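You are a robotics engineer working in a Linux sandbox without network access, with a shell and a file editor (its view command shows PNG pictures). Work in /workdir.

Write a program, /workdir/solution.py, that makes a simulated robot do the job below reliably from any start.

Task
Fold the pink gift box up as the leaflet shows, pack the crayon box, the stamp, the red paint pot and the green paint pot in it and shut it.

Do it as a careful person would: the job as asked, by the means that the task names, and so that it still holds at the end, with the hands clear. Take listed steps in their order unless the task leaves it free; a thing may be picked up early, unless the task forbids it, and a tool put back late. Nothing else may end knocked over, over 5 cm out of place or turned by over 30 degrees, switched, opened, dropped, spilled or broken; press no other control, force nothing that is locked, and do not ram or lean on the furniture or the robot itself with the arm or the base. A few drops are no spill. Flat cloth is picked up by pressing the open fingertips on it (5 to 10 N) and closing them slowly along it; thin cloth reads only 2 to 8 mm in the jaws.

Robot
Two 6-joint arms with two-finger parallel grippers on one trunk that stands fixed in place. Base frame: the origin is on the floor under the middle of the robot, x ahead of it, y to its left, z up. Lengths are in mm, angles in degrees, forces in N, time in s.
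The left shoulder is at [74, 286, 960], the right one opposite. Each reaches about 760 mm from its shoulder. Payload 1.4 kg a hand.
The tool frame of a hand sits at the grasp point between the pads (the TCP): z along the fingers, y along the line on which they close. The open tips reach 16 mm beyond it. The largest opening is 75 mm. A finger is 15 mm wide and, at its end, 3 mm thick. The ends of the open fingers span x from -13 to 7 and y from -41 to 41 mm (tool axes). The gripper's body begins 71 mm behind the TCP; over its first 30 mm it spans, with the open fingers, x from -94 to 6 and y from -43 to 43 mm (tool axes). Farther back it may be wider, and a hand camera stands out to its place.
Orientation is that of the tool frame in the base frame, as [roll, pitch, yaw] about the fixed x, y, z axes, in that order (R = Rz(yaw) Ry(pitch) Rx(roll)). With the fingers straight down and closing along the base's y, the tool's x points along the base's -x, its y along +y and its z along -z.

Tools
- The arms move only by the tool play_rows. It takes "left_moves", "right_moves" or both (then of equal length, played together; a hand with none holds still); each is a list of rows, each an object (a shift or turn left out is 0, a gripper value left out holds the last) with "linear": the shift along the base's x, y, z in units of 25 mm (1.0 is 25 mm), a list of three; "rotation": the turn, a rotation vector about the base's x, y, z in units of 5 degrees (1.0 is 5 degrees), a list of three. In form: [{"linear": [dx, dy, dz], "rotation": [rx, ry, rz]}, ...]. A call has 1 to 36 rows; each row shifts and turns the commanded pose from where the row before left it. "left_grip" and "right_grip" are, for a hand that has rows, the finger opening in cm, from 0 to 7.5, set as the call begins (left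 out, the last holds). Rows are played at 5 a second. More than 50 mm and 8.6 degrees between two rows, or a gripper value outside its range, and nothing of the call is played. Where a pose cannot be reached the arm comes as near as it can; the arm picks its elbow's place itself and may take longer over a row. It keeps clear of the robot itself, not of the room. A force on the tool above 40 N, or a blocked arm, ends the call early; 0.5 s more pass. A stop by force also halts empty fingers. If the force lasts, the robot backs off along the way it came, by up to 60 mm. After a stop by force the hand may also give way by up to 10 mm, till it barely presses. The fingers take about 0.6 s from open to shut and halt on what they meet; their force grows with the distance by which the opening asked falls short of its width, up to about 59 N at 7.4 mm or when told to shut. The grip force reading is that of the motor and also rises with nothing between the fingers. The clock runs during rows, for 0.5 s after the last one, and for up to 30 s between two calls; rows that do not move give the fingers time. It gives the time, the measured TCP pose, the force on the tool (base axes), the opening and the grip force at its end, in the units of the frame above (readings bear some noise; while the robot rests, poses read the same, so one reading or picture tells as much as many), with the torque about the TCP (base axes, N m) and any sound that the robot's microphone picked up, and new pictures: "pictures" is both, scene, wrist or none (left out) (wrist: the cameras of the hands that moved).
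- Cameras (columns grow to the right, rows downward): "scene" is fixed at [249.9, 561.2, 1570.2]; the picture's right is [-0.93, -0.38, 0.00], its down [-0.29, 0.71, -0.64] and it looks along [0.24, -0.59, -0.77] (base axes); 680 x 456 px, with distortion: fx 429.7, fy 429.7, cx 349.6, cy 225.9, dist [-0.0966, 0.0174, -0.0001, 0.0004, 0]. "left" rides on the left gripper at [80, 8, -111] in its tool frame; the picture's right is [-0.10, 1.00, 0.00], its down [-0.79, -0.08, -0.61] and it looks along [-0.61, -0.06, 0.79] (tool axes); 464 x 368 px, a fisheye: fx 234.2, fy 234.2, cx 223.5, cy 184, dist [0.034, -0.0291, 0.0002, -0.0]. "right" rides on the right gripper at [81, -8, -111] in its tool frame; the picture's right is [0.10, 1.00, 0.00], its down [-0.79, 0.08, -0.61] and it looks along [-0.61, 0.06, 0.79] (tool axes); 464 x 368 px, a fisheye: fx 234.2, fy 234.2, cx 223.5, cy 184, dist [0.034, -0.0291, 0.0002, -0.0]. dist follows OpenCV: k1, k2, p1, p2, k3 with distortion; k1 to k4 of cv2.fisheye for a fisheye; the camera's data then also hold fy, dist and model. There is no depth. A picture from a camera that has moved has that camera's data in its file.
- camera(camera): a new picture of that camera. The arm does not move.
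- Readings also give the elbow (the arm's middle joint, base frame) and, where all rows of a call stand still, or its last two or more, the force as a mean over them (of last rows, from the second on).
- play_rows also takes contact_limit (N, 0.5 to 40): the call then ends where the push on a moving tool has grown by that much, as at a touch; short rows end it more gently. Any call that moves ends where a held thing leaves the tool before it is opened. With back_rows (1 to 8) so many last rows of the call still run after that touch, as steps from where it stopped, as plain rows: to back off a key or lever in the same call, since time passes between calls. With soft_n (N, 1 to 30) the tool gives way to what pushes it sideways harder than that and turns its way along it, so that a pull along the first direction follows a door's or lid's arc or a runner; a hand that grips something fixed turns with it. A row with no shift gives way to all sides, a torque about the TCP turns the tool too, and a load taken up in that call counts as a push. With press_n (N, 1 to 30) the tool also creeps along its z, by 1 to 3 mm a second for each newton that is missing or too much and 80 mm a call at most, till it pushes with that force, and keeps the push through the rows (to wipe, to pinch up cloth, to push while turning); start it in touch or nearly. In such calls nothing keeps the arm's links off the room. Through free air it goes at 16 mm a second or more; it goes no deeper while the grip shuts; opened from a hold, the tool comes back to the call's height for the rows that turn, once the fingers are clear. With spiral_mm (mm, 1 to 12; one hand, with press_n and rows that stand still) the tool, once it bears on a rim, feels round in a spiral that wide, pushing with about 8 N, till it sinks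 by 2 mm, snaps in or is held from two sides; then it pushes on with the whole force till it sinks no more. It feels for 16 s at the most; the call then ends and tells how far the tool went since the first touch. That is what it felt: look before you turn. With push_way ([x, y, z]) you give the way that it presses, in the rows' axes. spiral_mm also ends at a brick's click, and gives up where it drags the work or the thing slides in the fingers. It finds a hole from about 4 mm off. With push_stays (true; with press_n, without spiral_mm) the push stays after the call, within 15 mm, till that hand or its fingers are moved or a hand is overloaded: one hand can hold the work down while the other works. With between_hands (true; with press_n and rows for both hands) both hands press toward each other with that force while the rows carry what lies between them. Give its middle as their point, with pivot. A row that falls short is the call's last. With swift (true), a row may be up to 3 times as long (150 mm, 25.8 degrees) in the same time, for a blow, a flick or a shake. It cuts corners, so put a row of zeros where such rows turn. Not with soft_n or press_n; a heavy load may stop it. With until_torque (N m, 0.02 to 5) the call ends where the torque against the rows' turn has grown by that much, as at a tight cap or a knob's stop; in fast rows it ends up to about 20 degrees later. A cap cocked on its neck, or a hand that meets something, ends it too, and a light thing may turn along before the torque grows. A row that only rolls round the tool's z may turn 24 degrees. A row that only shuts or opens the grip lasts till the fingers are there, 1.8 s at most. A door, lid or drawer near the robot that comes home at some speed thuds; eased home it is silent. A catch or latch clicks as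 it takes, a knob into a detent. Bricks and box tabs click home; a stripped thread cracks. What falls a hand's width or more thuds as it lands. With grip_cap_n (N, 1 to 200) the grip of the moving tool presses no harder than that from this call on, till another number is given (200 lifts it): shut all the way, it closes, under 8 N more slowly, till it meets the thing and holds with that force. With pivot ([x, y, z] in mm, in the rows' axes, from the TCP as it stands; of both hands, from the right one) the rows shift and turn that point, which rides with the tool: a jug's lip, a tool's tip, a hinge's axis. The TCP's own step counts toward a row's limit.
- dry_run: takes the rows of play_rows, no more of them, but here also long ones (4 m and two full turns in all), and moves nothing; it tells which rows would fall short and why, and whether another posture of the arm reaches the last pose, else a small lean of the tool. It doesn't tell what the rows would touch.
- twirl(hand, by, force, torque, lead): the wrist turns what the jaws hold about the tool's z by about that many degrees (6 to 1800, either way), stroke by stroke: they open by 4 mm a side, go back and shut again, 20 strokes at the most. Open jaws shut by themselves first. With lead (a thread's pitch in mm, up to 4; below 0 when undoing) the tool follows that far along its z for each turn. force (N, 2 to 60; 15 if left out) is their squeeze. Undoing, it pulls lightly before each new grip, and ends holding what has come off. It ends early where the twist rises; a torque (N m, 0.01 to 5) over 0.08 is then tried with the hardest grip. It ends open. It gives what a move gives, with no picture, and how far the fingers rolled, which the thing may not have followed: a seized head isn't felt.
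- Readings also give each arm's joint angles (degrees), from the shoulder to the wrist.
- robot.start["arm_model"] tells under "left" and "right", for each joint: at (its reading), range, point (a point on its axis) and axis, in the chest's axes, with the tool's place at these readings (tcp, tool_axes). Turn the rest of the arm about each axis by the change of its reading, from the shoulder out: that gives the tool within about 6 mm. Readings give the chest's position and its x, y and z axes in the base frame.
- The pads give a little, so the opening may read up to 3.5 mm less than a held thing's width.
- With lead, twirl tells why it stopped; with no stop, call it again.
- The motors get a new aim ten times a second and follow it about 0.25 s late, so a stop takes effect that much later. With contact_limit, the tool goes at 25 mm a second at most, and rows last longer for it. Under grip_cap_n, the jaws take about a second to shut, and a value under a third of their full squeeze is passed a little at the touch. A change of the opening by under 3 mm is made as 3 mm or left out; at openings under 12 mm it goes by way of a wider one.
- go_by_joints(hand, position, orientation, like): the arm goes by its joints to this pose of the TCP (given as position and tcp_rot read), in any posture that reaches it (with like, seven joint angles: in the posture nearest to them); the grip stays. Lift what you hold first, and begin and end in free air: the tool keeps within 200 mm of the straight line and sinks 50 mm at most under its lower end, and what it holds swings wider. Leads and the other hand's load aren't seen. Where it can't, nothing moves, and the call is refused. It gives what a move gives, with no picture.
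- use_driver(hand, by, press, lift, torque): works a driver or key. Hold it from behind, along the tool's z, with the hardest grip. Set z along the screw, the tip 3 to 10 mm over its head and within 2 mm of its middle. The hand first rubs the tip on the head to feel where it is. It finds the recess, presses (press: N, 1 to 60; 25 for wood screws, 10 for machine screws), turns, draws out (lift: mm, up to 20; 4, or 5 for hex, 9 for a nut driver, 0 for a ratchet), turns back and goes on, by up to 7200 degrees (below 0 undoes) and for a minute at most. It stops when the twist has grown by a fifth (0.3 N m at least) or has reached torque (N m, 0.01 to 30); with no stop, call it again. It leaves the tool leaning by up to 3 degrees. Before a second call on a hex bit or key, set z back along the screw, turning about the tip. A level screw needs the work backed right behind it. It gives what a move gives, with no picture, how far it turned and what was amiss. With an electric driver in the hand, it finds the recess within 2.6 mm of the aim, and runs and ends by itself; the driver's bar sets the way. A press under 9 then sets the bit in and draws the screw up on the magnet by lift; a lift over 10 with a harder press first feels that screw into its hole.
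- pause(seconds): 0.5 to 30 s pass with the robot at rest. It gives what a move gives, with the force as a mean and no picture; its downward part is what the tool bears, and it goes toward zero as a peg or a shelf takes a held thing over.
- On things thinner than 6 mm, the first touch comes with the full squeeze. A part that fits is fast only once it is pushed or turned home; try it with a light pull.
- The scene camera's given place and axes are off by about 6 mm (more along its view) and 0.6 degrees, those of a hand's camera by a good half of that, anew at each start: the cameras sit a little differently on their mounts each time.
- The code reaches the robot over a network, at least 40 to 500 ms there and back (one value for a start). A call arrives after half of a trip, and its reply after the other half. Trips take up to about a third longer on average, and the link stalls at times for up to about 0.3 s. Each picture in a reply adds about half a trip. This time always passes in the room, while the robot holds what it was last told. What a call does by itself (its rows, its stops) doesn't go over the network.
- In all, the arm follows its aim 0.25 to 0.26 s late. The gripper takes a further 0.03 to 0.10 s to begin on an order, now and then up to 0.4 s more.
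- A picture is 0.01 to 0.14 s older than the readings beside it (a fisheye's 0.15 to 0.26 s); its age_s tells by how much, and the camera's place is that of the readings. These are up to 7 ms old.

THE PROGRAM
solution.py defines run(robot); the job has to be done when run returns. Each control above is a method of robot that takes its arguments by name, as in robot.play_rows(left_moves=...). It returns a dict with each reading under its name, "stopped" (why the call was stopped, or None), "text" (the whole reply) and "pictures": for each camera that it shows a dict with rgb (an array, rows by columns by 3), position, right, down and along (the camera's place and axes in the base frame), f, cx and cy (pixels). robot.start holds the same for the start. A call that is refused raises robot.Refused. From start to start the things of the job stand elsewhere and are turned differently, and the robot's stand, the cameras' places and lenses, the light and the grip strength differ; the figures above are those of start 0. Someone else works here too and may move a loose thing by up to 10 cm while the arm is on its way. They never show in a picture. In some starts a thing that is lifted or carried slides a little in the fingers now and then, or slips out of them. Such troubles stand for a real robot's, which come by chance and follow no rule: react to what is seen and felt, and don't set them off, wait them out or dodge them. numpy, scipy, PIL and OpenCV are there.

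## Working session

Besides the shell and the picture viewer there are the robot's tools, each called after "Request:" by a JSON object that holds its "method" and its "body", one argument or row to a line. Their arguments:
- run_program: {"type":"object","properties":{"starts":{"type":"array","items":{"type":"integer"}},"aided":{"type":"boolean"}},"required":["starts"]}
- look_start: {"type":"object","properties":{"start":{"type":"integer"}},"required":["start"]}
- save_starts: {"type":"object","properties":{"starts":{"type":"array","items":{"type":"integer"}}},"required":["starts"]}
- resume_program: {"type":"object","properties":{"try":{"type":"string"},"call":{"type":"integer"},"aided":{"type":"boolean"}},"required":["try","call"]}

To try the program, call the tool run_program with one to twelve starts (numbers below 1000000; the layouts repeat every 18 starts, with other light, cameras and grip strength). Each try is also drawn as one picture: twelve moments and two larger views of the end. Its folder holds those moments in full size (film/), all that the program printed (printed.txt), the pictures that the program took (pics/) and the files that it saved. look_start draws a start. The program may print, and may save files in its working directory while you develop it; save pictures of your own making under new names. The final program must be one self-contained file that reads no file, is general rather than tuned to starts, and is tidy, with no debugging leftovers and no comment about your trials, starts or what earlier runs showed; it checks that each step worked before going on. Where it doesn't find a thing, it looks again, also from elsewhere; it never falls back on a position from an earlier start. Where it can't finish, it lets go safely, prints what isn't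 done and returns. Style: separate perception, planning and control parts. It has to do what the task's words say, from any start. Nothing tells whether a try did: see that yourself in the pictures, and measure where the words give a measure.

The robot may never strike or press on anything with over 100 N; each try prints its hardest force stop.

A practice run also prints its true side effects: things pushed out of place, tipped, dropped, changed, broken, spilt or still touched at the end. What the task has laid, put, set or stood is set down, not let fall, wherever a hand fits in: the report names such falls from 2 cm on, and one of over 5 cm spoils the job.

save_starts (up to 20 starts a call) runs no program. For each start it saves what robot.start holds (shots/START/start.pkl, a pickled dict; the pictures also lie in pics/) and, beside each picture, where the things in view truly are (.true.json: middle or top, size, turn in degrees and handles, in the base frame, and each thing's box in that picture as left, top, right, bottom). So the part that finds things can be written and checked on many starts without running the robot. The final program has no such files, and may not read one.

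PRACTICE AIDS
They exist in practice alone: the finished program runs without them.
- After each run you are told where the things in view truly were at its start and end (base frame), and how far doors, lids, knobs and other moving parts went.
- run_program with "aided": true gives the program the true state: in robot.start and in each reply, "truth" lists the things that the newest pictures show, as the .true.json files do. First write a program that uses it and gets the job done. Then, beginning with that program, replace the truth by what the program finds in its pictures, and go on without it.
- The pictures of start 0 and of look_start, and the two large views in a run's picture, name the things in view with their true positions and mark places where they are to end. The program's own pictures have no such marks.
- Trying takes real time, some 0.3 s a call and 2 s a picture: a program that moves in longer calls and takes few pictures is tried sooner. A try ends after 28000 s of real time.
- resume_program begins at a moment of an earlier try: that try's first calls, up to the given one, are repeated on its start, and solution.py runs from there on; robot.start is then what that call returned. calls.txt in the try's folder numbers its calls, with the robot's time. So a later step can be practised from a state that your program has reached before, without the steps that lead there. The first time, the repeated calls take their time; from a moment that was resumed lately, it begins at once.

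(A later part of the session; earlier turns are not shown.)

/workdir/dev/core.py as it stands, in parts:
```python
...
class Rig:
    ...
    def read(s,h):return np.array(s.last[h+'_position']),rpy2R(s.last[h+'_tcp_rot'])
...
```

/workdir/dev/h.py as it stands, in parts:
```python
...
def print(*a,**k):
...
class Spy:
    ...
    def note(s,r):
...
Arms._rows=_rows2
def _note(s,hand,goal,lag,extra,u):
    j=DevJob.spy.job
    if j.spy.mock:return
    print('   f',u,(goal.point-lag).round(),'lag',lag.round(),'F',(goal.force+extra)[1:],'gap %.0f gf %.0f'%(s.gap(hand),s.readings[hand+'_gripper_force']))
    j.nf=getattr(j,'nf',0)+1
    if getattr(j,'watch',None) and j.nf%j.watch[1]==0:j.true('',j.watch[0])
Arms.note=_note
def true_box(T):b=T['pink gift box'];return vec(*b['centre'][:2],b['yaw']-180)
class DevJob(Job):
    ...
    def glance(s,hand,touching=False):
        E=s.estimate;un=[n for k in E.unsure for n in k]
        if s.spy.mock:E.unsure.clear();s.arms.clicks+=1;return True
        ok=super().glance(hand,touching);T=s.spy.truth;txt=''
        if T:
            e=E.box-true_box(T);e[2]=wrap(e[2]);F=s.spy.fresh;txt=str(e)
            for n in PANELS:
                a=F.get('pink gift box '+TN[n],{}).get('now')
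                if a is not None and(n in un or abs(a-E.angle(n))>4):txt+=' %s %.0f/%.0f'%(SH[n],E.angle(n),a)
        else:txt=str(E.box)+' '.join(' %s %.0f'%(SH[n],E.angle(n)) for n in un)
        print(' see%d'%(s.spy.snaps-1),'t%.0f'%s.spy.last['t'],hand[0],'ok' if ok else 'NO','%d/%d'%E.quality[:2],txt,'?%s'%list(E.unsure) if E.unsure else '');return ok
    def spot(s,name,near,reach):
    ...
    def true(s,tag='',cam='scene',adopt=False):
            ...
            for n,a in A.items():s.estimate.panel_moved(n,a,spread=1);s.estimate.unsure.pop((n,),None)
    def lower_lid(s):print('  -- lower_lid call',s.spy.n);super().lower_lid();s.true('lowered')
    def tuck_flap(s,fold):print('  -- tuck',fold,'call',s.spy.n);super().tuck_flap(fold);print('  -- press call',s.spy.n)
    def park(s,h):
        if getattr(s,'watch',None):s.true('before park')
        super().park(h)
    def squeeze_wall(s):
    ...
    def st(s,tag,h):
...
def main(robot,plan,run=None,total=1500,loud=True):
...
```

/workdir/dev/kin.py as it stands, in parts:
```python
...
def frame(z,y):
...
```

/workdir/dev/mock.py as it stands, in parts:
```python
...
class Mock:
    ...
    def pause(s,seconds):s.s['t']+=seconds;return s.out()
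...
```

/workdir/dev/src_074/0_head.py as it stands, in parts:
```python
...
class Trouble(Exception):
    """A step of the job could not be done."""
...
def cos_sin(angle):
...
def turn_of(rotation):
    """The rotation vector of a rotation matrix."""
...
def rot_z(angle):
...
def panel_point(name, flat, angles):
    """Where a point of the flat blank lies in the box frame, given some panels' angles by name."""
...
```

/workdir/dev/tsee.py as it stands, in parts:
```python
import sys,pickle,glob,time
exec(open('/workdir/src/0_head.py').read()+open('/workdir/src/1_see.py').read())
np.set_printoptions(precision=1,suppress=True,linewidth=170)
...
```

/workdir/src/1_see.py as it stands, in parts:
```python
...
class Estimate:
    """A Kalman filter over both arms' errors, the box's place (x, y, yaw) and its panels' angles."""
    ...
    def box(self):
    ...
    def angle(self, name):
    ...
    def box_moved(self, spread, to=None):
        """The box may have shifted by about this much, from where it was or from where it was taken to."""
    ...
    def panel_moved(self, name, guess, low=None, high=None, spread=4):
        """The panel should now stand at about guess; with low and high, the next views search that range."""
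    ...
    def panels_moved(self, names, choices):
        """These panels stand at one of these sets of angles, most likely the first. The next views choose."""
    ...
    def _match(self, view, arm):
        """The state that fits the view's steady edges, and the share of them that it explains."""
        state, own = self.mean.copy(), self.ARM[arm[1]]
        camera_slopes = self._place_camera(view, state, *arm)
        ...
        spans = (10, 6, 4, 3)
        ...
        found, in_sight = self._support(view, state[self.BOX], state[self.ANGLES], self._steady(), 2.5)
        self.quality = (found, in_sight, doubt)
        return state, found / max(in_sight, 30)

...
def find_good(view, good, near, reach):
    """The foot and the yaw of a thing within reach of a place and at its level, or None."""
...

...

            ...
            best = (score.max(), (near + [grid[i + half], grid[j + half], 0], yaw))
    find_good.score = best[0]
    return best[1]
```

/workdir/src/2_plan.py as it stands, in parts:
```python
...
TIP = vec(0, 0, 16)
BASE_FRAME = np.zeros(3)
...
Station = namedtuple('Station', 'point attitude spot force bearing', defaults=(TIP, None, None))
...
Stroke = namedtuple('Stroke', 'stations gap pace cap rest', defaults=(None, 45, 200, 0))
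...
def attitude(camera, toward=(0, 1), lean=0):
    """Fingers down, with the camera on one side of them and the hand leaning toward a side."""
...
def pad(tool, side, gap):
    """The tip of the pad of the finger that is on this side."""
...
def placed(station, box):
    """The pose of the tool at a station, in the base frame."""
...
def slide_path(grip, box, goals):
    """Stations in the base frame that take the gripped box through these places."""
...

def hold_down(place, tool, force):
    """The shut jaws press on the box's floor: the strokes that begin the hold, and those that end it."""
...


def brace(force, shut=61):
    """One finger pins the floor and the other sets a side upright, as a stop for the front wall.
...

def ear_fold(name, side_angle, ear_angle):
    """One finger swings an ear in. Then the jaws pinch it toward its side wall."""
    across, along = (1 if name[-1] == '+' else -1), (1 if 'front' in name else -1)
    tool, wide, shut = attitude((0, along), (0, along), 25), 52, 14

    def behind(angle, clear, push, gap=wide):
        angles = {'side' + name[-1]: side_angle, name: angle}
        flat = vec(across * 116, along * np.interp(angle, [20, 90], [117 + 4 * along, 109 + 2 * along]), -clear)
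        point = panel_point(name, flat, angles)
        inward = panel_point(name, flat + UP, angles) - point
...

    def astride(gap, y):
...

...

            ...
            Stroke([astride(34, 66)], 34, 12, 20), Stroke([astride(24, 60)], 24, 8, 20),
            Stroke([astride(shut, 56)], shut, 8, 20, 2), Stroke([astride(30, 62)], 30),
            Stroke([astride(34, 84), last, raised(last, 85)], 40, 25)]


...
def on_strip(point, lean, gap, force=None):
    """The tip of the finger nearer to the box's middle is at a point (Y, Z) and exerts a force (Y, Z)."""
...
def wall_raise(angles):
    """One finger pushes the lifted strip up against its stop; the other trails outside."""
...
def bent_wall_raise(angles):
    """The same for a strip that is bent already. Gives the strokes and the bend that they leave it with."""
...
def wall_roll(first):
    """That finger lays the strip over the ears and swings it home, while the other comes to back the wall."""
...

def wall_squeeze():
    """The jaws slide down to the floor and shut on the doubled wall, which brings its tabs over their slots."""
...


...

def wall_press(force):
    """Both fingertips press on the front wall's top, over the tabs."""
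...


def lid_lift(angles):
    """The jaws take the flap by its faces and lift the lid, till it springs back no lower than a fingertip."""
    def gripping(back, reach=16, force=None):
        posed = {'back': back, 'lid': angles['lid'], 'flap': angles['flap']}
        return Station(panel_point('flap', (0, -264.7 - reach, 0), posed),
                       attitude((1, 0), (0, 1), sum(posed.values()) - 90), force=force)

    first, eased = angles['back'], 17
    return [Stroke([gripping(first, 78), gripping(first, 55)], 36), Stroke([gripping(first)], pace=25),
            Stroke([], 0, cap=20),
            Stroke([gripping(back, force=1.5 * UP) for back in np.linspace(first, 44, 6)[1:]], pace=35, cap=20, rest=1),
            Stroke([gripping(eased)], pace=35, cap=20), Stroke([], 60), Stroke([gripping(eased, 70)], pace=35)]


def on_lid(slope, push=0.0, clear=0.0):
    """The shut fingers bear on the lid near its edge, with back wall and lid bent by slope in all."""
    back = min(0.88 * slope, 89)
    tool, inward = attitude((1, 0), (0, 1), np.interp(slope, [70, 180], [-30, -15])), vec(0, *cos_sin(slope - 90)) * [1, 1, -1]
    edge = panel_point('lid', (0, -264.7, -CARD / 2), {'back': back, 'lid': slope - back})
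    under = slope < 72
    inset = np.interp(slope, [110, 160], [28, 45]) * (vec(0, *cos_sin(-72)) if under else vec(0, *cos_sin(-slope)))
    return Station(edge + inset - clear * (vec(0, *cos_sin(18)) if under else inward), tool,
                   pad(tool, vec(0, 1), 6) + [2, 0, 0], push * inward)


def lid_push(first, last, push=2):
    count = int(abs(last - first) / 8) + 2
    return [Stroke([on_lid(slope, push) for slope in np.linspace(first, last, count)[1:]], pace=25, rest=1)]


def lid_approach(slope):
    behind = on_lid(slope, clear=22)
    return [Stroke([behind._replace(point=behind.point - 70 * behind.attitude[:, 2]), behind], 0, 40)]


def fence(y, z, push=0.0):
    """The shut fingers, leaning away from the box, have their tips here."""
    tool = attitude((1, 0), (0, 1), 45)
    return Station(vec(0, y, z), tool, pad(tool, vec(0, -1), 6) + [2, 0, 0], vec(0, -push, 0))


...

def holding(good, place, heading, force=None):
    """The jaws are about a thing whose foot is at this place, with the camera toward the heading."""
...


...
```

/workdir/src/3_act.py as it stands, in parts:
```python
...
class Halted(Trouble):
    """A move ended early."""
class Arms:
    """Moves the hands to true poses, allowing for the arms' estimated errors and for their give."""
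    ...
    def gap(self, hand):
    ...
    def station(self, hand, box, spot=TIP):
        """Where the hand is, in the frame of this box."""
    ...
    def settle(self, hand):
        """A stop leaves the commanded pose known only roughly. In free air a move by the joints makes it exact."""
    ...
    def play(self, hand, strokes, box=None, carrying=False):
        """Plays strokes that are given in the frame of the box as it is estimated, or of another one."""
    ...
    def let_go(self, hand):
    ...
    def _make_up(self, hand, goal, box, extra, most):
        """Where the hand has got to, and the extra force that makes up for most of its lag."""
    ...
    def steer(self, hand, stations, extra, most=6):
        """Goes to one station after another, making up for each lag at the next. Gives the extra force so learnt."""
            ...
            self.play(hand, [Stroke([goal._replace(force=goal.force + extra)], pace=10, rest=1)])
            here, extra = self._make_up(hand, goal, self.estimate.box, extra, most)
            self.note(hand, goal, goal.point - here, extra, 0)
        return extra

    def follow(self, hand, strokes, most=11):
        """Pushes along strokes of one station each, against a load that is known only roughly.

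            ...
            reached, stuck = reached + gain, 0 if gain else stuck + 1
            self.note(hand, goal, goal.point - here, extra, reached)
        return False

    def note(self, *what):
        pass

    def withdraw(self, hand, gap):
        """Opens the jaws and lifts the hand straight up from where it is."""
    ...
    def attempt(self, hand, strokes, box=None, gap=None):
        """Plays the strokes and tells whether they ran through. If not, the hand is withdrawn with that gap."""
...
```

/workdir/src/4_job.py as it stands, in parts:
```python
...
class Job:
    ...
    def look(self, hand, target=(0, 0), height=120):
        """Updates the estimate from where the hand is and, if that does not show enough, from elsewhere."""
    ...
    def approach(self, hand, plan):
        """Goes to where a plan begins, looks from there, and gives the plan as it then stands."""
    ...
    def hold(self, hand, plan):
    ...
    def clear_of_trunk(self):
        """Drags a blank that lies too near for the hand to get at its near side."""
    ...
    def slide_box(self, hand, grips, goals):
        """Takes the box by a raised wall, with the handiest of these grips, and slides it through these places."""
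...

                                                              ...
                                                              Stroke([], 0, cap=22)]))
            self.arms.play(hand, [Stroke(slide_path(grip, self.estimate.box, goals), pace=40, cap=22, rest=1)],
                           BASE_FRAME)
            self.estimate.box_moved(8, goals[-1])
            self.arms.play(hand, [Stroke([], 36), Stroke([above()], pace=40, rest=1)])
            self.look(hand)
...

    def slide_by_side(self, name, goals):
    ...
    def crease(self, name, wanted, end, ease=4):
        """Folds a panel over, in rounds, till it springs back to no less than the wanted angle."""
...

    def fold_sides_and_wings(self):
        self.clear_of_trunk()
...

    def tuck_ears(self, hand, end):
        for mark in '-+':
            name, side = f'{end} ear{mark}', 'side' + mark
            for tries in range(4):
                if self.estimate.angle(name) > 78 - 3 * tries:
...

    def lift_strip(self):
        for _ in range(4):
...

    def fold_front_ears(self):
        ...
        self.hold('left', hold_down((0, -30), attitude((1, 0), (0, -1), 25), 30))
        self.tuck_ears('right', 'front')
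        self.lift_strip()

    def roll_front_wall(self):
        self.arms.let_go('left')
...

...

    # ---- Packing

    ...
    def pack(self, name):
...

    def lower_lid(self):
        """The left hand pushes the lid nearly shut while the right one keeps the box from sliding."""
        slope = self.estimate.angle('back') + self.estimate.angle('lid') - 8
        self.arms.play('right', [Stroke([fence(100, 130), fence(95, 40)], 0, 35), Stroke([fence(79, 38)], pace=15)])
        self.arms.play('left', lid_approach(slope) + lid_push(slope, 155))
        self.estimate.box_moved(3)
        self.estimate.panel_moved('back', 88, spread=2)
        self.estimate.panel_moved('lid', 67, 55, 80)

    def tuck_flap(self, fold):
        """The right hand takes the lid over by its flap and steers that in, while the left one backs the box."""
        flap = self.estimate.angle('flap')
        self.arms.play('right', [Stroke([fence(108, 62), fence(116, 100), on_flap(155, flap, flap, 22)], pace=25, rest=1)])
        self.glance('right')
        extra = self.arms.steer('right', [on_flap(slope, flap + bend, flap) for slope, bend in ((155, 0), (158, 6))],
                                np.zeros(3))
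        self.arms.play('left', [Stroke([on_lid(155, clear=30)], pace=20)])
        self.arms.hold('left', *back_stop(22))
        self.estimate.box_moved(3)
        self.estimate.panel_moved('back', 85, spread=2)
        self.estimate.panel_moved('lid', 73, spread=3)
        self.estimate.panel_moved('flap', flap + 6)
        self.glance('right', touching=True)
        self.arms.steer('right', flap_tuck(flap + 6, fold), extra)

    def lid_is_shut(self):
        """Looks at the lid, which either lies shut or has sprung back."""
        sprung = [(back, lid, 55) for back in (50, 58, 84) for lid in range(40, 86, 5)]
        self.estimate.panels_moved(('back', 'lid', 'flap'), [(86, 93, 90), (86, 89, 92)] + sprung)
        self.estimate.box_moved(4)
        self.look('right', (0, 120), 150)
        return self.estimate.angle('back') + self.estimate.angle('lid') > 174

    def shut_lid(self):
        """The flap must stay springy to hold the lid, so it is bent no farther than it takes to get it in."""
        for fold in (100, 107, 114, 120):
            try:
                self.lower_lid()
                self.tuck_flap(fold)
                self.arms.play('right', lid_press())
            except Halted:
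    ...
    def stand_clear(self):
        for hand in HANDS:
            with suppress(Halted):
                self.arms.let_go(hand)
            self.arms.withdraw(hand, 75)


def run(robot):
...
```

View /tmp/m.png

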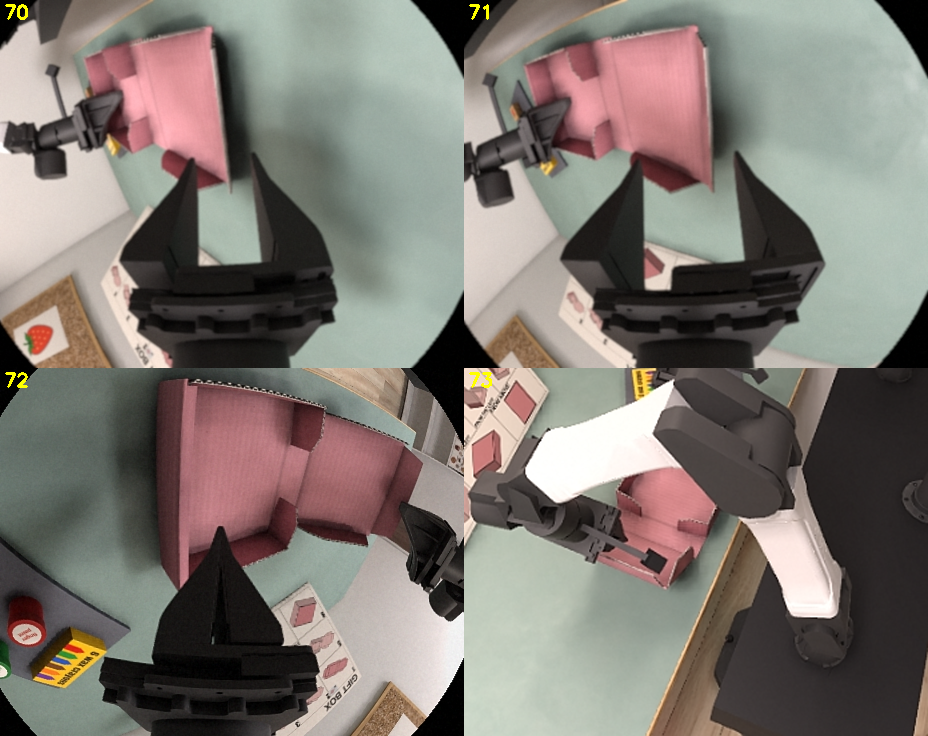

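```bash
cd /workdir; cp -r src dev/src_075; cat > /tmp/ed.py <<'E'
import re
def sub(path, old, new, count=1):
    s=open(path).read()
    assert s.count(old)>=1,(path,old[:60])
    open(path,'w').write(s.replace(old,new) if count==0 else s.replace(old,new,count))
def between(path, start, end, new):
    s=open(path).read();i=s.index(start);j=s.index(end,i) if end else len(s)
    open(path,'w').write(s[:i]+new+s[j:])
E
cat > /tmp/e1.py <<'E'
exec(open('/tmp/ed.py').read())
P='/workdir/src/2_plan.py';J='/workdir/src/4_job.py';A='/workdir/src/3_act.py';S='/workdir/src/1_see.py'
# ears
sub(P,'''def ear_fold(name, side_angle, ear_angle):
    """One finger swings an ear in. Then the jaws pinch it toward its side wall."""
    across, along = (1 if name[-1] == '+' else -1), (1 if 'front' in name else -1)
    tool, wide, shut = attitude((0, along), (0, along), 25), 52, 14
''','''def ear_fold(name, side_angle, ear_angle):
    """One finger swings an ear in. Then the jaws pinch it toward its side wall.

    A back ear is pinched tighter and longer: if it stands out over the back wall, that jams under it.
    """
    across, along = (1 if name[-1] == '+' else -1), (1 if 'front' in name else -1)
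    tool, wide = attitude((0, along), (0, along), 25), 52
    shut, rest = (14, 2) if 'front' in name else (10, 15)
''')
sub(P,'Stroke([astride(shut, 56)], shut, 8, 20, 2)','Stroke([astride(shut, 56)], shut, 8, 20, rest)')
between(P,'def wall_squeeze():','def wall_press(','''def astride_wall(z):
    """The open jaws are about the doubled wall, with their tips at this height."""
    return on_strip((52, z), 0, 25, (0, -3))


def wall_squeeze():
    """The jaws shut on the foot of the doubled wall, which brings its tabs over their slots."""
    return [Stroke([on_strip((59, 10), 0, 17, (0, -2))], 17, 8, 50),
            Stroke([on_strip((67, 10), 0, 9, (0, -1))], 0, 8, 50, 2)]


def wall_seat():
    """Pushing down while their grip eases, the jaws drag the tabs into the slots."""
    return ([Stroke([on_strip((67, 7), 0, 9, (0, -push)) for push in (8, 17, 25)], 0, 20, 50, 1)]
            + [Stroke([], 0, cap=cap, rest=3) for cap in (32, 22, 13)])


def wall_release():
    return [Stroke([on_strip((67, 5), 0, 9, (0, -1))], 0, 25, 13), Stroke([], 30),
            Stroke([on_strip((56.5, z), 0, 30) for z in (12, 110)], pace=30)]


''')
between(P,'def lid_lift(angles):','def holding(','''def lid_lift(angles):
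    """The jaws take the flap by its faces and lift the lid, till it springs back no lower than a fingertip."""
    def gripping(back, reach=19, force=None):
        posed = {'back': back, 'lid': angles['lid'], 'flap': angles['flap']}
        return Station(panel_point('flap', (0, -264.7 - reach, 0), posed),
                       attitude((1, 0), (0, 1), sum(posed.values()) - 90), force=force)

    first, eased = angles['back'], 17
    lifting = [gripping(back, force=1.5 * UP) for back in np.linspace(first, 44, 6)[1:]]
    return [Stroke([gripping(first, 78), gripping(first, 50)], 32), Stroke([gripping(first)], pace=12),
            Stroke([], 0, cap=20), Stroke(lifting, pace=35, cap=20, rest=1),
            Stroke([gripping(eased)], pace=35, cap=20), Stroke([], 60), Stroke([gripping(eased, 70)], pace=35)]


LID_TOOL = attitude((1, 0), (0, 1), -30)
LID_GAP = 70
TUCK_SLOPE = 159        # the lid's slope at which the flap's edge swings in just above the front wall


def on_lid(slope, gap, push=0.0, clear=0.0):
    """The leading finger bears on the lid, with back wall and lid bent by slope in all.

    Shut fingers stay near its edge. Open ones move toward its hinge, so that the other comes behind the back wall.
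    """
    back, bearing = min(0.88 * slope, 89), max(slope, 72)
    edge = panel_point('lid', (0, -264.7, -CARD / 2), {'back': back, 'lid': slope - back})
    inset = np.interp(slope, [95, 125], [28, 89 if gap else 33]) * vec(0, *cos_sin(-bearing))
    return Station(edge + inset - clear * vec(0, *cos_sin(90 - bearing)), LID_TOOL,
                   pad(LID_TOOL, vec(0, 1), gap + 5) + [2, 0, 0], push * vec(0, *cos_sin(90 - slope)))


def lid_approach(slope, gap):
    behind = on_lid(slope, gap, clear=24)
    return [Stroke([behind._replace(point=behind.point - 70 * LID_TOOL[:, 2]), behind], gap, 40)]


def lid_push(first, last, gap, push=2):
    slopes = np.linspace(first, last, int(abs(last - first) / 8) + 2)[1:]
    return [Stroke([on_lid(slope, gap, push) for slope in slopes], pace=25, rest=1)]


def astride_lid(y, slope, forward, down):
    """One fingertip, at this Y, holds the lid down to this slope, while the other one backs the box."""
    hinge = panel_point('lid', (0, -121.6, 0), {'back': 87})
    z = hinge[2] + CARD / 2 + 62 * np.tan(np.radians(180 - slope))
    return Station(vec(0, y, z), LID_TOOL, pad(LID_TOOL, vec(0, 1), LID_GAP) + [2, 0, 0], vec(0, forward, -down))


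def lid_press(y):
    """That fingertip presses the lid home and keeps it there while the creases settle. Then the hand leaves."""
    clear = astride_lid(y - 3, 178, 0, 0)
    return [Stroke([astride_lid(y, 180, 1, down) for down in (7, 11)], pace=10, rest=35),
            Stroke([astride_lid(y, 180, 0, 4), clear], pace=12),
            Stroke([clear._replace(point=clear.point - away * LID_TOOL[:, 2]) for away in (25, 110)], pace=25)]


def fence(y, z):
    """The shut fingers, leaning away from the box, have their tips here."""
    tool = attitude((1, 0), (0, 1), 45)
    return Station(vec(0, y, z), tool, pad(tool, vec(0, -1), 6) + [2, 0, 0])


def shoehorn(y, push=0.0):
    """The shut fingers stand upright just above the front wall, and their side bears on the flap's edge."""
    tool = attitude((1, 0), (0, 1), np.interp(y, [66, 84], [12, 0]))
    return Station(vec(0, y, 55), tool, TIP + [2, 0, 0], vec(0, -push, -0.2 * push))


def flap_tuck(depth):
    """The shoehorn's Y, the lid's slope and the flap's push: first the flap is bent in, then the lid is lowered."""
    bending = [(y, TUCK_SLOPE, np.interp(y, [66, 86], [3.5, 0])) for y in (92, 84, 77, 71, depth + 1, depth)]
    return bending + [(depth, slope, 3.5) for slope in range(TUCK_SLOPE + 3, 175, 3)]


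''')
# control
sub(A,'''            here, extra = self._make_up(hand, goal, self.estimate.box, extra, most)
            self.note(hand, goal, goal.point - here, extra, 0)
''','''            extra = self._make_up(hand, goal, self.estimate.box, extra, most)[1]
''')
sub(A,'''            self.note(hand, goal, goal.point - here, extra, reached)
''','')
sub(A,'''    def note(self, *what):
        pass

''','')
sub(S,'''        self.quality = (found, in_sight, doubt)
''','')
sub(S,'''    find_good.score = best[0]
''','')
between(J,'    def fold_sides_and_wings(self):','    def lift_strip(self):','''    def fold_near_side(self):
        self.clear_of_trunk()
        self.crease('side-', 84, 163, 2)

    def fold_near_wing(self):
        clear = vec(self.places['wing'][0][0], min(self.estimate.box[1] + 60, 380), 0)
        self.slide_by_side('side-', [clear] + self.places['wing'])
        self.crease('wing-', 86, 171, 1.5)

    def turn_box(self):
        self.slide_by_side('side-', self.places['turn'])

    def fold_other_side(self):
        self.crease('side+', 82, 163, 2)
        self.crease('wing+', 86, 171, 1.5)
        self.crease('flap', 50, 114)
        self.slide_by_side('side+', self.places['front'])

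    def tuck_ear(self, hand, name, wanted):
        side = HINGES[name][0]
        for tries in range(3):
            if self.estimate.angle(name) > wanted - 3 * tries:
                return
            self.arms.attempt(hand, self.approach(
                hand, lambda: ear_fold(name, self.estimate.angle(side), self.estimate.angle(name))), gap=45)
            self.estimate.box_moved(3)
            self.estimate.panel_moved(side, self.estimate.angle(side), spread=2)
            self.estimate.panel_moved(name, min(wanted + 4, 90), -4, 104)
            self.look(hand, (0, np.sign(HINGES[name][1][1]) * 140))
        if self.estimate.angle(name) < 69:
            raise Trouble(f'the {name} does not stay in')

''')
sub(J,"        self.tuck_ears('right', 'front')\n","        for mark in '-+':\n            self.tuck_ear('right', 'front ear' + mark, 78)\n")
between(J,'    def roll_front_wall(self):','    # ---- Packing','''    def roll_strip(self):
        """Raises the strip against a braced side wall and rolls it over the ears."""
        self.arms.let_go('left')
        self.hold('left', brace(30))
        self.estimate.panel_moved('side+', 89)
        angles = self.angles()
        strokes, bend = (wall_raise(angles), 4) if angles['top'] + angles['inner'] < 30 else bent_wall_raise(angles)
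        self.arms.play('right', strokes)
        if not self.arms.follow('right', wall_roll(bend)):
            raise Halted('the strip jams')

    def squeeze_wall(self):
        """Tells whether the jaws came down to the doubled wall's thickness."""
        for _ in range(3):
            self.arms.play('right', [Stroke([], 25)])
            self.arms.steer('right', [astride_wall(z) for z in (14, 11, 11, 11)], np.zeros(3), 14)
            self.arms.play('right', wall_squeeze())
            squeezed = self.arms.gap('right') < 12
            if squeezed:
                with suppress(Halted):
                    self.arms.play('right', wall_seat())
                break
        self.arms.attempt('right', wall_release(), gap=30)
        return squeezed

    def wall_stands(self, doubled):
        """Looks at the front wall, which has sprung back or, if it has been doubled, may stand."""
        inners = (62, 56, 66) if doubled else (40, 48, 56, 63, 32, 23, 14, 3)
        sprung = [(front, top, inner) for front in range(52, 32, -4) for top in (57, 50, 43, 36, 26, 8)
                  for inner in inners]
        self.estimate.panels_moved(('front', 'top', 'inner'), [(90, 76, 103), (89, 84, 95)] * doubled + sprung)
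        for name in ('side-', 'side+', 'front ear-', 'front ear+'):
            self.estimate.panel_moved(name, self.estimate.angle(name))
        self.estimate.box_moved(3)
        self.look('right', (0, 120))
        return self.estimate.angle('front') > 75

    def lock_wall(self):
        """Presses on the standing wall and tells whether both its tabs have clicked into the floor."""
        self.arms.let_go('left')
        self.park('left')
        for force in (22, 29):
            self.arms.attempt('right', self.approach('right', lambda: wall_press(force)), gap=70)
            if self.arms.clicks >= 2:
                for name in ('front', 'top', 'inner', 'side-', 'side+', 'front ear-', 'front ear+'):
                    self.estimate.panel_moved(name, 89.5, spread=1)
                return True
        return False

    def fold_front_wall(self):
        standing = doubled = False
        for _ in range(5):
            try:
                if standing:
                    self.arms.play('right', [Stroke([on_strip((56.5, z), 0, 30) for z in (90, 55, 25)], 30, 25)])
                else:
                    self.roll_strip()
                doubled |= self.squeeze_wall()
            except Halted:
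                self.arms.withdraw('right', 50)
            standing = self.wall_stands(doubled)
            if standing:
                if self.lock_wall():
                    return
                standing = self.wall_stands(doubled)
            self.park('right')
        raise Trouble('the front wall does not lock')

    def lid_slope(self):
        return self.estimate.angle('back') + self.estimate.angle('lid')

    def lift_lid(self):
        """Lifts the lid off the table, so that a finger gets under it."""
        for _ in range(3):
            if self.lid_slope() > 6.5:
                return
            self.arms.attempt('left', self.approach('left', lambda: lid_lift(self.angles())), gap=60)
            self.estimate.panel_moved('back', 11, -2, 40)
            self.look('left', (0, -200))
        raise Trouble('the lid could not be lifted')

    def raise_back_wall(self):
        """Folds the back ears in and the back wall up. It springs halfway back, which leaves the box open to pack."""
        self.slide_box('right', [Station(vec(0, 73, 20), attitude((1, 0)))], self.places['pack'])
        for wanted in (85, 91, 94):
            self.hold('right', hold_down((0, 12), attitude((1, 0), (0, 1), 35), 22))
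            for mark in '-+':
                self.tuck_ear('left', 'back ear' + mark, wanted)
            self.lift_lid()
            slope = max(self.lid_slope() - 0.2 * self.estimate.angle('lid'), 15)
            self.arms.attempt('left', lid_approach(slope, 0) + lid_push(slope, 126, 0) + lid_push(126, 60, 0, 0)
                              + [Stroke([on_lid(60, 0, clear=30)])])
            self.arms.let_go('right')
            self.estimate.box_moved(3)
            raised = [(back, lid) for back in (50, 46, 54, 42, 58) for lid in range(13, 46, 6)]
            self.estimate.panels_moved(('back', 'lid'), raised + [(4, lid) for lid in range(4, 60, 3)])
            self.look('right', (0, 30))
            if self.estimate.angle('back') > 30:
                return
        raise Trouble('the back wall jams under its ears')

''')
between(J,'    def lower_lid(self):',None,'''    def lower_lid(self):
        """The left hand pushes the lid nearly shut while the right one keeps the box from sliding."""
        slope = min(self.lid_slope() - 8, 130)
        self.arms.play('right', [Stroke([fence(110, 130), fence(95, 40)], 0, 35), Stroke([fence(79, 38)], pace=15)])
        self.arms.play('left', lid_approach(slope, LID_GAP) + lid_push(slope, TUCK_SLOPE - 3, LID_GAP))
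        self.arms.steer('left', [astride_lid(y, TUCK_SLOPE, push, 2.3) for y, push in ((-22, 1), (-16, 2), (-16, 2))],
                        np.zeros(3), 3)
        self.arms.play('right', [Stroke([fence(102, 42), shoehorn(104)], pace=20, rest=1)])
        self.estimate.box_moved(4)
        self.estimate.panel_moved('back', 87, spread=2)
        self.estimate.panel_moved('lid', TUCK_SLOPE - 87, 58, 94)
        self.glance('right')

    def tuck_flap(self, depth):
        """The right hand bends the flap in to this Y, and the left one, which backs the box, lowers the lid."""
        def left_y():
            return self.arms.station('left', self.estimate.box, astride_lid(0, 180, 0, 0).spot).point[1]

        y, left_extra, right_extra = left_y(), np.zeros(3), np.zeros(3)
        for reach, slope, push in flap_tuck(depth):
            left_extra = self.arms.steer('left', [astride_lid(y, slope, 1 + 0.5 * push, 2.3 + 0.6 * push)], left_extra)
            right_extra = self.arms.steer('right', [shoehorn(reach + left_y() - y, push)], right_extra)
        self.arms.play('right', [Stroke([shoehorn(depth + 6), shoehorn(100)], pace=12)])
        self.arms.play('left', lid_press(y))

    def lid_is_shut(self):
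        """Looks at the lid, which has sprung back, stands ajar or lies shut."""
        sprung = [(back, lid, 62) for back in (54, 48, 60) for lid in (55, 50, 60, 45, 40, 32, 24, 14)]
        hooked = [(85, lid, 62) for lid in range(50, 82, 4)] + [(86, lid, 86) for lid in range(80, 99, 3)]
        self.estimate.panels_moved(('back', 'lid', 'flap'), sprung + hooked)
        self.estimate.box_moved(8)
        self.look('right', (0, 120), 150)
        return self.lid_slope() > 175

    def shut_lid(self):
        """Only the flap's spring holds the lid, so the flap is bent no farther than it takes to get it in."""
        for depth in (65.5, 64, 62, 60):
            try:
                self.lower_lid()
                self.tuck_flap(depth)
            except Halted:
                self.arms.withdraw('left', LID_GAP)
                self.arms.withdraw('right', 0)
            self.park('left')
            self.arms.play('right', [Stroke([Station(vec(0, 130, 150), attitude((1, 0), (0, 1), 10))], 75, rest=1)])
            if self.lid_is_shut():
                return
        raise Trouble('the lid does not stay shut')

    # ---- The whole

    def stand_clear(self):
        for hand in HANDS:
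            with suppress(Halted):
                self.arms.let_go(hand)
            self.arms.withdraw(hand, 75)

    def carry_out(self, step):
        """Does a step. If a hand is halted on the way, both stand clear, the box is looked for and it starts anew."""
        for _ in range(2):
            with suppress(Halted):
                return step()
            self.stand_clear()
            self.estimate.box_moved(20)
            self.look('left')
        return step()

    def steps(self):
        return [('finding the box', self.find_box), ('the near side wall', self.fold_near_side),
                ('the near lid wing', self.fold_near_wing), ('turning the box', self.turn_box),
                ('the other side wall, lid wing and the flap', self.fold_other_side),
                ('the front ears', self.fold_front_ears), ('the front wall', self.fold_front_wall),
                ('the back wall', self.raise_back_wall), ('packing', self.pack_goods),
                ('shutting the lid', self.shut_lid)]


def run(robot):
    job = Job(robot)
    steps = job.steps()
    try:
        while steps:
            job.carry_out(steps[0][1])
            del steps[0]
        print('The box is folded, packed and shut.')
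    except Trouble as trouble:
        print(f'Stopped because {trouble}. Not done: {"; ".join(name for name, _ in steps)}.')
    job.stand_clear()
''')
# slide_box: go on from where a halt or a slip left it
sub(J,'''            self.arms.play(hand, [Stroke(slide_path(grip, self.estimate.box, goals), pace=40, cap=22, rest=1)],
                           BASE_FRAME)
            self.estimate.box_moved(8, goals[-1])
''','''            with suppress(Halted):
                self.arms.play(hand, [Stroke(slide_path(grip, self.estimate.box, goals), pace=40, cap=22, rest=1)],
                               BASE_FRAME)
            self.estimate.box_moved(8, gripped_box(grip, self.arms.station(hand, BASE_FRAME), goals[-1]))
''')
sub(P,'''def hold_down(place''','''def gripped_box(grip, station, near):
    """Where the box is if the hand has it in this grip at this station in the base frame."""
    yaw = near[2] + turn_of(rot_z(-near[2]) @ station.attitude @ grip.attitude.T)[2]
    return vec(*(station.point - rot_z(yaw) @ grip.point)[:2], yaw)


def hold_down(place''')
H='/workdir/dev/h.py'
between(H,'def _note(','def true_box','''_mk=Arms._make_up
def _mk2(s,hand,goal,box,extra,most):
    here,ex=_mk(s,hand,goal,box,extra,most);j=DevJob.spy.job
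    if not j.spy.mock:
        print('   f',hand[0],here.round(),'lag',(goal.point-here).round(),'F',(goal.force+extra)[1:],'gap %.0f gf %.0f'%(s.gap(hand),s.readings[hand+'_gripper_force']))
        j.nf=getattr(j,'nf',0)+1
        if getattr(j,'watch',None) and j.nf%j.watch[1]==0:j.true('',j.watch[0])
    return here,ex
Arms._make_up=_mk2
_ma=Estimate._match
def _ma2(s,view,arm):
    r=_ma(s,view,arm);s.quality=r[1];return r
Estimate._match=_ma2
''')
sub(H,"'%d/%d'%E.quality[:2]","'%.2f'%E.quality")
between(H,'    def lower_lid(s)','    def park(','''    def lower_lid(s):print('  -- lower_lid call',s.spy.n);super().lower_lid();s.true('lowered')
    def tuck_flap(s,d):print('  -- tuck',d,'call',s.spy.n);super().tuck_flap(d);s.true('pressed','right')
    def recover(s):print('  -- recover')
    def stand_clear(s):print('  -- stand_clear call',s.spy.n);super().stand_clear()
''')
E
python3 /tmp/e1.py; cat dev/all.sh dev/m.sh; cat dev/mock2.py | head -80
```

```text
#!/bin/bash
cd /workdir
for i in ${@:-0 1 2 3 4 5 6 7 8 9 10 11 12 13 14 15 16 17}; do echo "--- $i $(timeout 100 python3 dev/mock2.py $i 2>&1 | grep -v -e '^==' -e 'MOCK DONE' -e 'mock: unr' -e TRUE -e ' tip \[' | awk '{k=$1$2$4$5; if(!(k in s)){print; s[k]=1}}' | tail -6)"; done
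#!/bin/bash
cd /workdir; timeout 100 python3 dev/mock2.py "$@" 2>&1 | grep -v -e ' tip \[' -e ' TRUE' | tail -12
import sys,importlib.util
sys.path.insert(0,'/workdir/dev')
from mock import *
import h
r=Mock(int(sys.argv[1])%18)
if len(sys.argv)>2:
    E=list(h.records(sys.argv[2]));e=E[-1] if len(sys.argv)<4 else min(E,key=lambda e:abs(e[3]['t']-float(sys.argv[3])))
    r.s.update(e[3]);r.s['truth']=list(pickle.loads(e[2])[2].values());r.s['text']='';r.start=dict(r.s)
sp=importlib.util.spec_from_file_location('sol','/workdir/solution.py');m=importlib.util.module_from_spec(sp);sp.loader.exec_module(m)
os.makedirs('/tmp/mock',exist_ok=True);os.chdir('/tmp/mock');m.run(r);print('MOCK DONE')
```

```bash
cd /workdir; sed -i 's/if self.lid_slope() > 6.5:/if self.lid_slope() > 8:/' src/4_job.py
cat > /tmp/e2.py <<'E'
exec(open('/tmp/ed.py').read())
H='/workdir/dev/h.py'
sub(H,"    def recover(s):print('  -- recover')\n","""    def lid_is_shut(s):
        r=super().lid_is_shut()
        if s.spy.mock:s.nl=getattr(s,'nl',0)+1;return s.nl>1
        print('  shut?',r,[round(s.estimate.angle(n)) for n in('back','lid','flap')]);s.true('checked');return r
""")
E
python3 /tmp/e2.py
cat > solution.py <<'E'
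import sys
sys.path.insert(0,'/workdir/dev')
from h import *
def plan(j):
    for _,step in j.steps():
        s=step.__name__
        print('==',s,'call',j.spy.n,'t',j.spy.last['t'])
        j.watch={'fold_front_wall':('right',4),'shut_lid':('right',2)}.get(s)
        j.carry_out(step);j.watch=None;j.true(s)
    j.stand_clear();j.spy.pause(seconds=20);j.true('later')
def run(robot):main(robot,plan,None,3600,False)
E
timeout 100 python3 dev/mock2.py 16 2>&1 | grep -v -e ' tip \[' -e ' TRUE' | tail -40
```

```text
== find_box call 0 t 0.0
== fold_near_side call 7 t 13.1
== fold_near_wing call 37 t 51.8
== turn_box call 68 t 92.60000000000002
== fold_other_side call 76 t 108.10000000000002
== fold_front_ears call 157 t 217.90000000000006
== fold_front_wall call 198 t 285.69999999999993
  squeezed True
== raise_back_wall call 238 t 335.89999999999986
== pack_goods call 280 t 400.1999999999999
== shut_lid call 321 t 458.5999999999997
  -- lower_lid call 321
  -- tuck 65.5 call 330
  -- lower_lid call 361
  -- tuck 64 call 370
  -- stand_clear call 402
calls 408 t 581.9999999999987 real 4 cpu 4
MOCK DONE
```

```bash
cd /workdir; NEAR=45 timeout 100 python3 dev/mock2.py 16 2>&1 | grep NEAR | awk '{k=$2$3$4$5$6; if(!(k in s)){print; s[k]=1}}' | cut -c1-170; dev/all.sh
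```

```text
   NEAR left ['carry_out', 'fold_front_wall', 'lock_wall'] 17 [295.8 181.8 862.3]
   NEAR left ['carry_out', 'fold_front_wall', 'lock_wall', 'park'] 25 [360. 305. 886.]
--- 0   -- lower_lid call 325
  -- tuck 65.5 call 334
  -- lower_lid call 365
  -- tuck 64 call 374
  -- stand_clear call 406
calls 412 t 591.3999999999987 real 4 cpu 5
--- 1   -- lower_lid call 321
  -- tuck 65.5 call 330
  -- lower_lid call 361
  -- tuck 64 call 370
  -- stand_clear call 402
calls 408 t 582.3999999999987 real 4 cpu 4
--- 2   -- lower_lid call 321
  -- tuck 65.5 call 330
  -- lower_lid call 361
  -- tuck 64 call 370
  -- stand_clear call 402
calls 408 t 576.9999999999987 real 4 cpu 4
--- 3   -- lower_lid call 321
  -- tuck 65.5 call 330
  -- lower_lid call 361
  -- tuck 64 call 370
  -- stand_clear call 402
calls 408 t 576.1999999999987 real 4 cpu 4
--- 4   -- lower_lid call 319
  -- tuck 65.5 call 328
  -- lower_lid call 359
  -- tuck 64 call 368
  -- stand_clear call 400
calls 406 t 574.1999999999988 real 4 cpu 5
--- 5   -- lower_lid call 325
  -- tuck 65.5 call 334
  -- lower_lid call 365
  -- tuck 64 call 374
  -- stand_clear call 406
calls 412 t 592.3999999999987 real 4 cpu 4
--- 6   -- lower_lid call 321
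  -- tuck 65.5 call 330
  -- lower_lid call 361
  -- tuck 64 call 370
  -- stand_clear call 402
calls 408 t 578.3999999999987 real 4 cpu 4
--- 7   -- lower_lid call 325
  -- tuck 65.5 call 334
  -- lower_lid call 365
  -- tuck 64 call 374
  -- stand_clear call 406
calls 412 t 592.1999999999987 real 4 cpu 4
--- 8   -- lower_lid call 321
  -- tuck 65.5 call 330
  -- lower_lid call 361
  -- tuck 64 call 370
  -- stand_clear call 402
calls 408 t 586.1999999999987 real 4 cpu 4
--- 9   -- lower_lid call 319
  -- tuck 65.5 call 328
  -- lower_lid call 359
  -- tuck 64 call 368
  -- stand_clear call 400
calls 406 t 574.7999999999987 real 4 cpu 4
--- 10   -- lower_lid call 321
  -- tuck 65.5 call 330
  -- lower_lid call 361
  -- tuck 64 call 370
  -- stand_clear call 402
calls 408 t 585.3999999999987 real 4 cpu 4
--- 11   -- lower_lid call 321
  -- tuck 65.5 call 330
  -- lower_lid call 361
  -- tuck 64 call 370
  -- stand_clear call 402
calls 408 t 579.1999999999987 real 4 cpu 4
--- 12   -- lower_lid call 321
  -- tuck 65.5 call 330
  -- lower_lid call 361
  -- tuck 64 call 370
  -- stand_clear call 402
calls 408 t 583.3999999999987 real 4 cpu 4
--- 13   -- lower_lid call 325
  -- tuck 65.5 call 334
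  -- lower_lid call 365
  -- tuck 64 call 374
  -- stand_clear call 406
calls 412 t 593.3999999999987 real 4 cpu 4
--- 14   -- lower_lid call 323
  -- tuck 65.5 call 332
  -- lower_lid call 363
  -- tuck 64 call 372
  -- stand_clear call 404
calls 410 t 579.7999999999988 real 4 cpu 4
--- 15   -- lower_lid call 325
  -- tuck 65.5 call 334
  -- lower_lid call 365
  -- tuck 64 call 374
  -- stand_clear call 406
calls 412 t 588.1999999999987 real 4 cpu 4
--- 16   -- lower_lid call 321
  -- tuck 65.5 call 330
  -- lower_lid call 361
  -- tuck 64 call 370
  -- stand_clear call 402
calls 408 t 581.9999999999987 real 4 cpu 4
--- 17   -- lower_lid call 325
  -- tuck 65.5 call 334
  -- lower_lid call 365
  -- tuck 64 call 374
  -- stand_clear call 406
calls 412 t 595.3999999999986 real 4 cpu 4
```

```bash
cd /workdir; sed -i "s/-e '^==' -e 'MOCK DONE'/-e '^==' -e '^  -- ' -e 'squeezed True' -e '^calls' -e 'MOCK DONE'/" dev/all.sh; cat > /tmp/t.py <<'E'
import sys;sys.path.insert(0,'/workdir/dev')
from h import *
def tips(st,g):
    p,R=placed(st,np.zeros(3));return [(p+R@vec(0,s*g/2,16)-[0,0,TABLE])[1:].round(1) for s in(-1,1)]
for s in (15,40,56,72,90,100,110,125,135,145,150,156):
    b=min(.88*s,89);h=panel_point('lid',(0,-121.6,0),{'back':b});print(s,'hinge',h[1:],'open',tips(on_lid(s,70),70),'shut',tips(on_lid(s,0),0)[0])
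for y,s in((-22,159),(-16,159),(-19,168),(-19,180)):print(y,s,tips(astride_lid(y,s,0,0),70))
E
python3 /tmp/t.py; dev/all.sh 0 3 5 8 11 13 14 17
```

```text
15 hinge [-120.4   11.6] open [array([-252.5,   19.5]), array([-313.1,  -15.5])] shut [-252.5   19.5]
40 hinge [-113.4   27.2] open [array([-217.3,   90.3]), array([-278. ,   55.3])] shut [-217.3   90.3]
56 hinge [-106.    35.4] open [array([-180.6,  125.4]), array([-241.2,   90.4])] shut [-180.6  125.4]
72 hinge [-96.8  41.5] open [array([-135.7,  149.3]), array([-196.4,  114.3])] shut [-135.7  149.3]
90 hinge [-85.   45.5] open [array([-88.5, 159.4]), array([-149.1,  124.4])] shut [-88.5 159.4]
100 hinge [-78.2  46.3] open [array([-63.4, 148.6]), array([-124. ,  113.6])] shut [-61.8 157.8]
110 hinge [-77.4  46.3] open [array([-51.8, 125. ]), array([-112.5,   90. ])] shut [-42.3 151.3]
125 hinge [-77.4  46.3] open [array([-49.6,  90.1]), array([-110.2,   55.1])] shut [-17.5 136. ]
135 hinge [-77.4  46.3] open [array([-42.2,  84.2]), array([-102.8,   49.2])] shut [ -2.6 123.8]
145 hinge [-77.4  46.3] open [array([-36. ,  77.1]), array([-96.6,  42.1])] shut [  9.9 109.3]
150 hinge [-77.4  46.3] open [array([-33.3,  73.2]), array([-94. ,  38.2])] shut [ 15.1 101.2]
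156 hinge [-77.4  46.3] open [array([-30.7,  68.2]), array([-91.3,  33.2])] shut [20.5 91. ]
-22 159 [array([-22. ,  71.3]), array([-82.6,  36.3])]
-16 159 [array([-16. ,  71.3]), array([-76.6,  36.3])]
-19 168 [array([-19. ,  60.7]), array([-79.6,  25.7])]
-19 180 [array([-19. ,  47.5]), array([-79.6,  12.5])]
--- 0 
--- 3 
--- 5 
--- 8 
--- 11 
--- 13 
--- 14    MARGIN left 0.8 [-50.2   0.    2.6] [ 15.9  75.7  37.9  87.2  75.7 -56.8]
   MARGIN right -1.9 [  0.  -33.   69.6] [47.8 74.1 22.1 83.9 90.  47.8]
--- 17 
```

```bash
cd /workdir; cat >> dev/h.py <<'E'
def _spy_on(name):
    f=globals()[name]
    def g(*a,**k):
        j=DevJob.spy.job
        if not j.spy.mock:j.st(name,'right');j.true(name,'right')
        return f(*a,**k)
    globals()[name]=g
for _n in('wall_seat','wall_release','lid_press'):_spy_on(_n)
E
sed -i 's/None,3600,False/None,4000,False/' solution.py; dev/all.sh 2
```

```text
--- 2 
```

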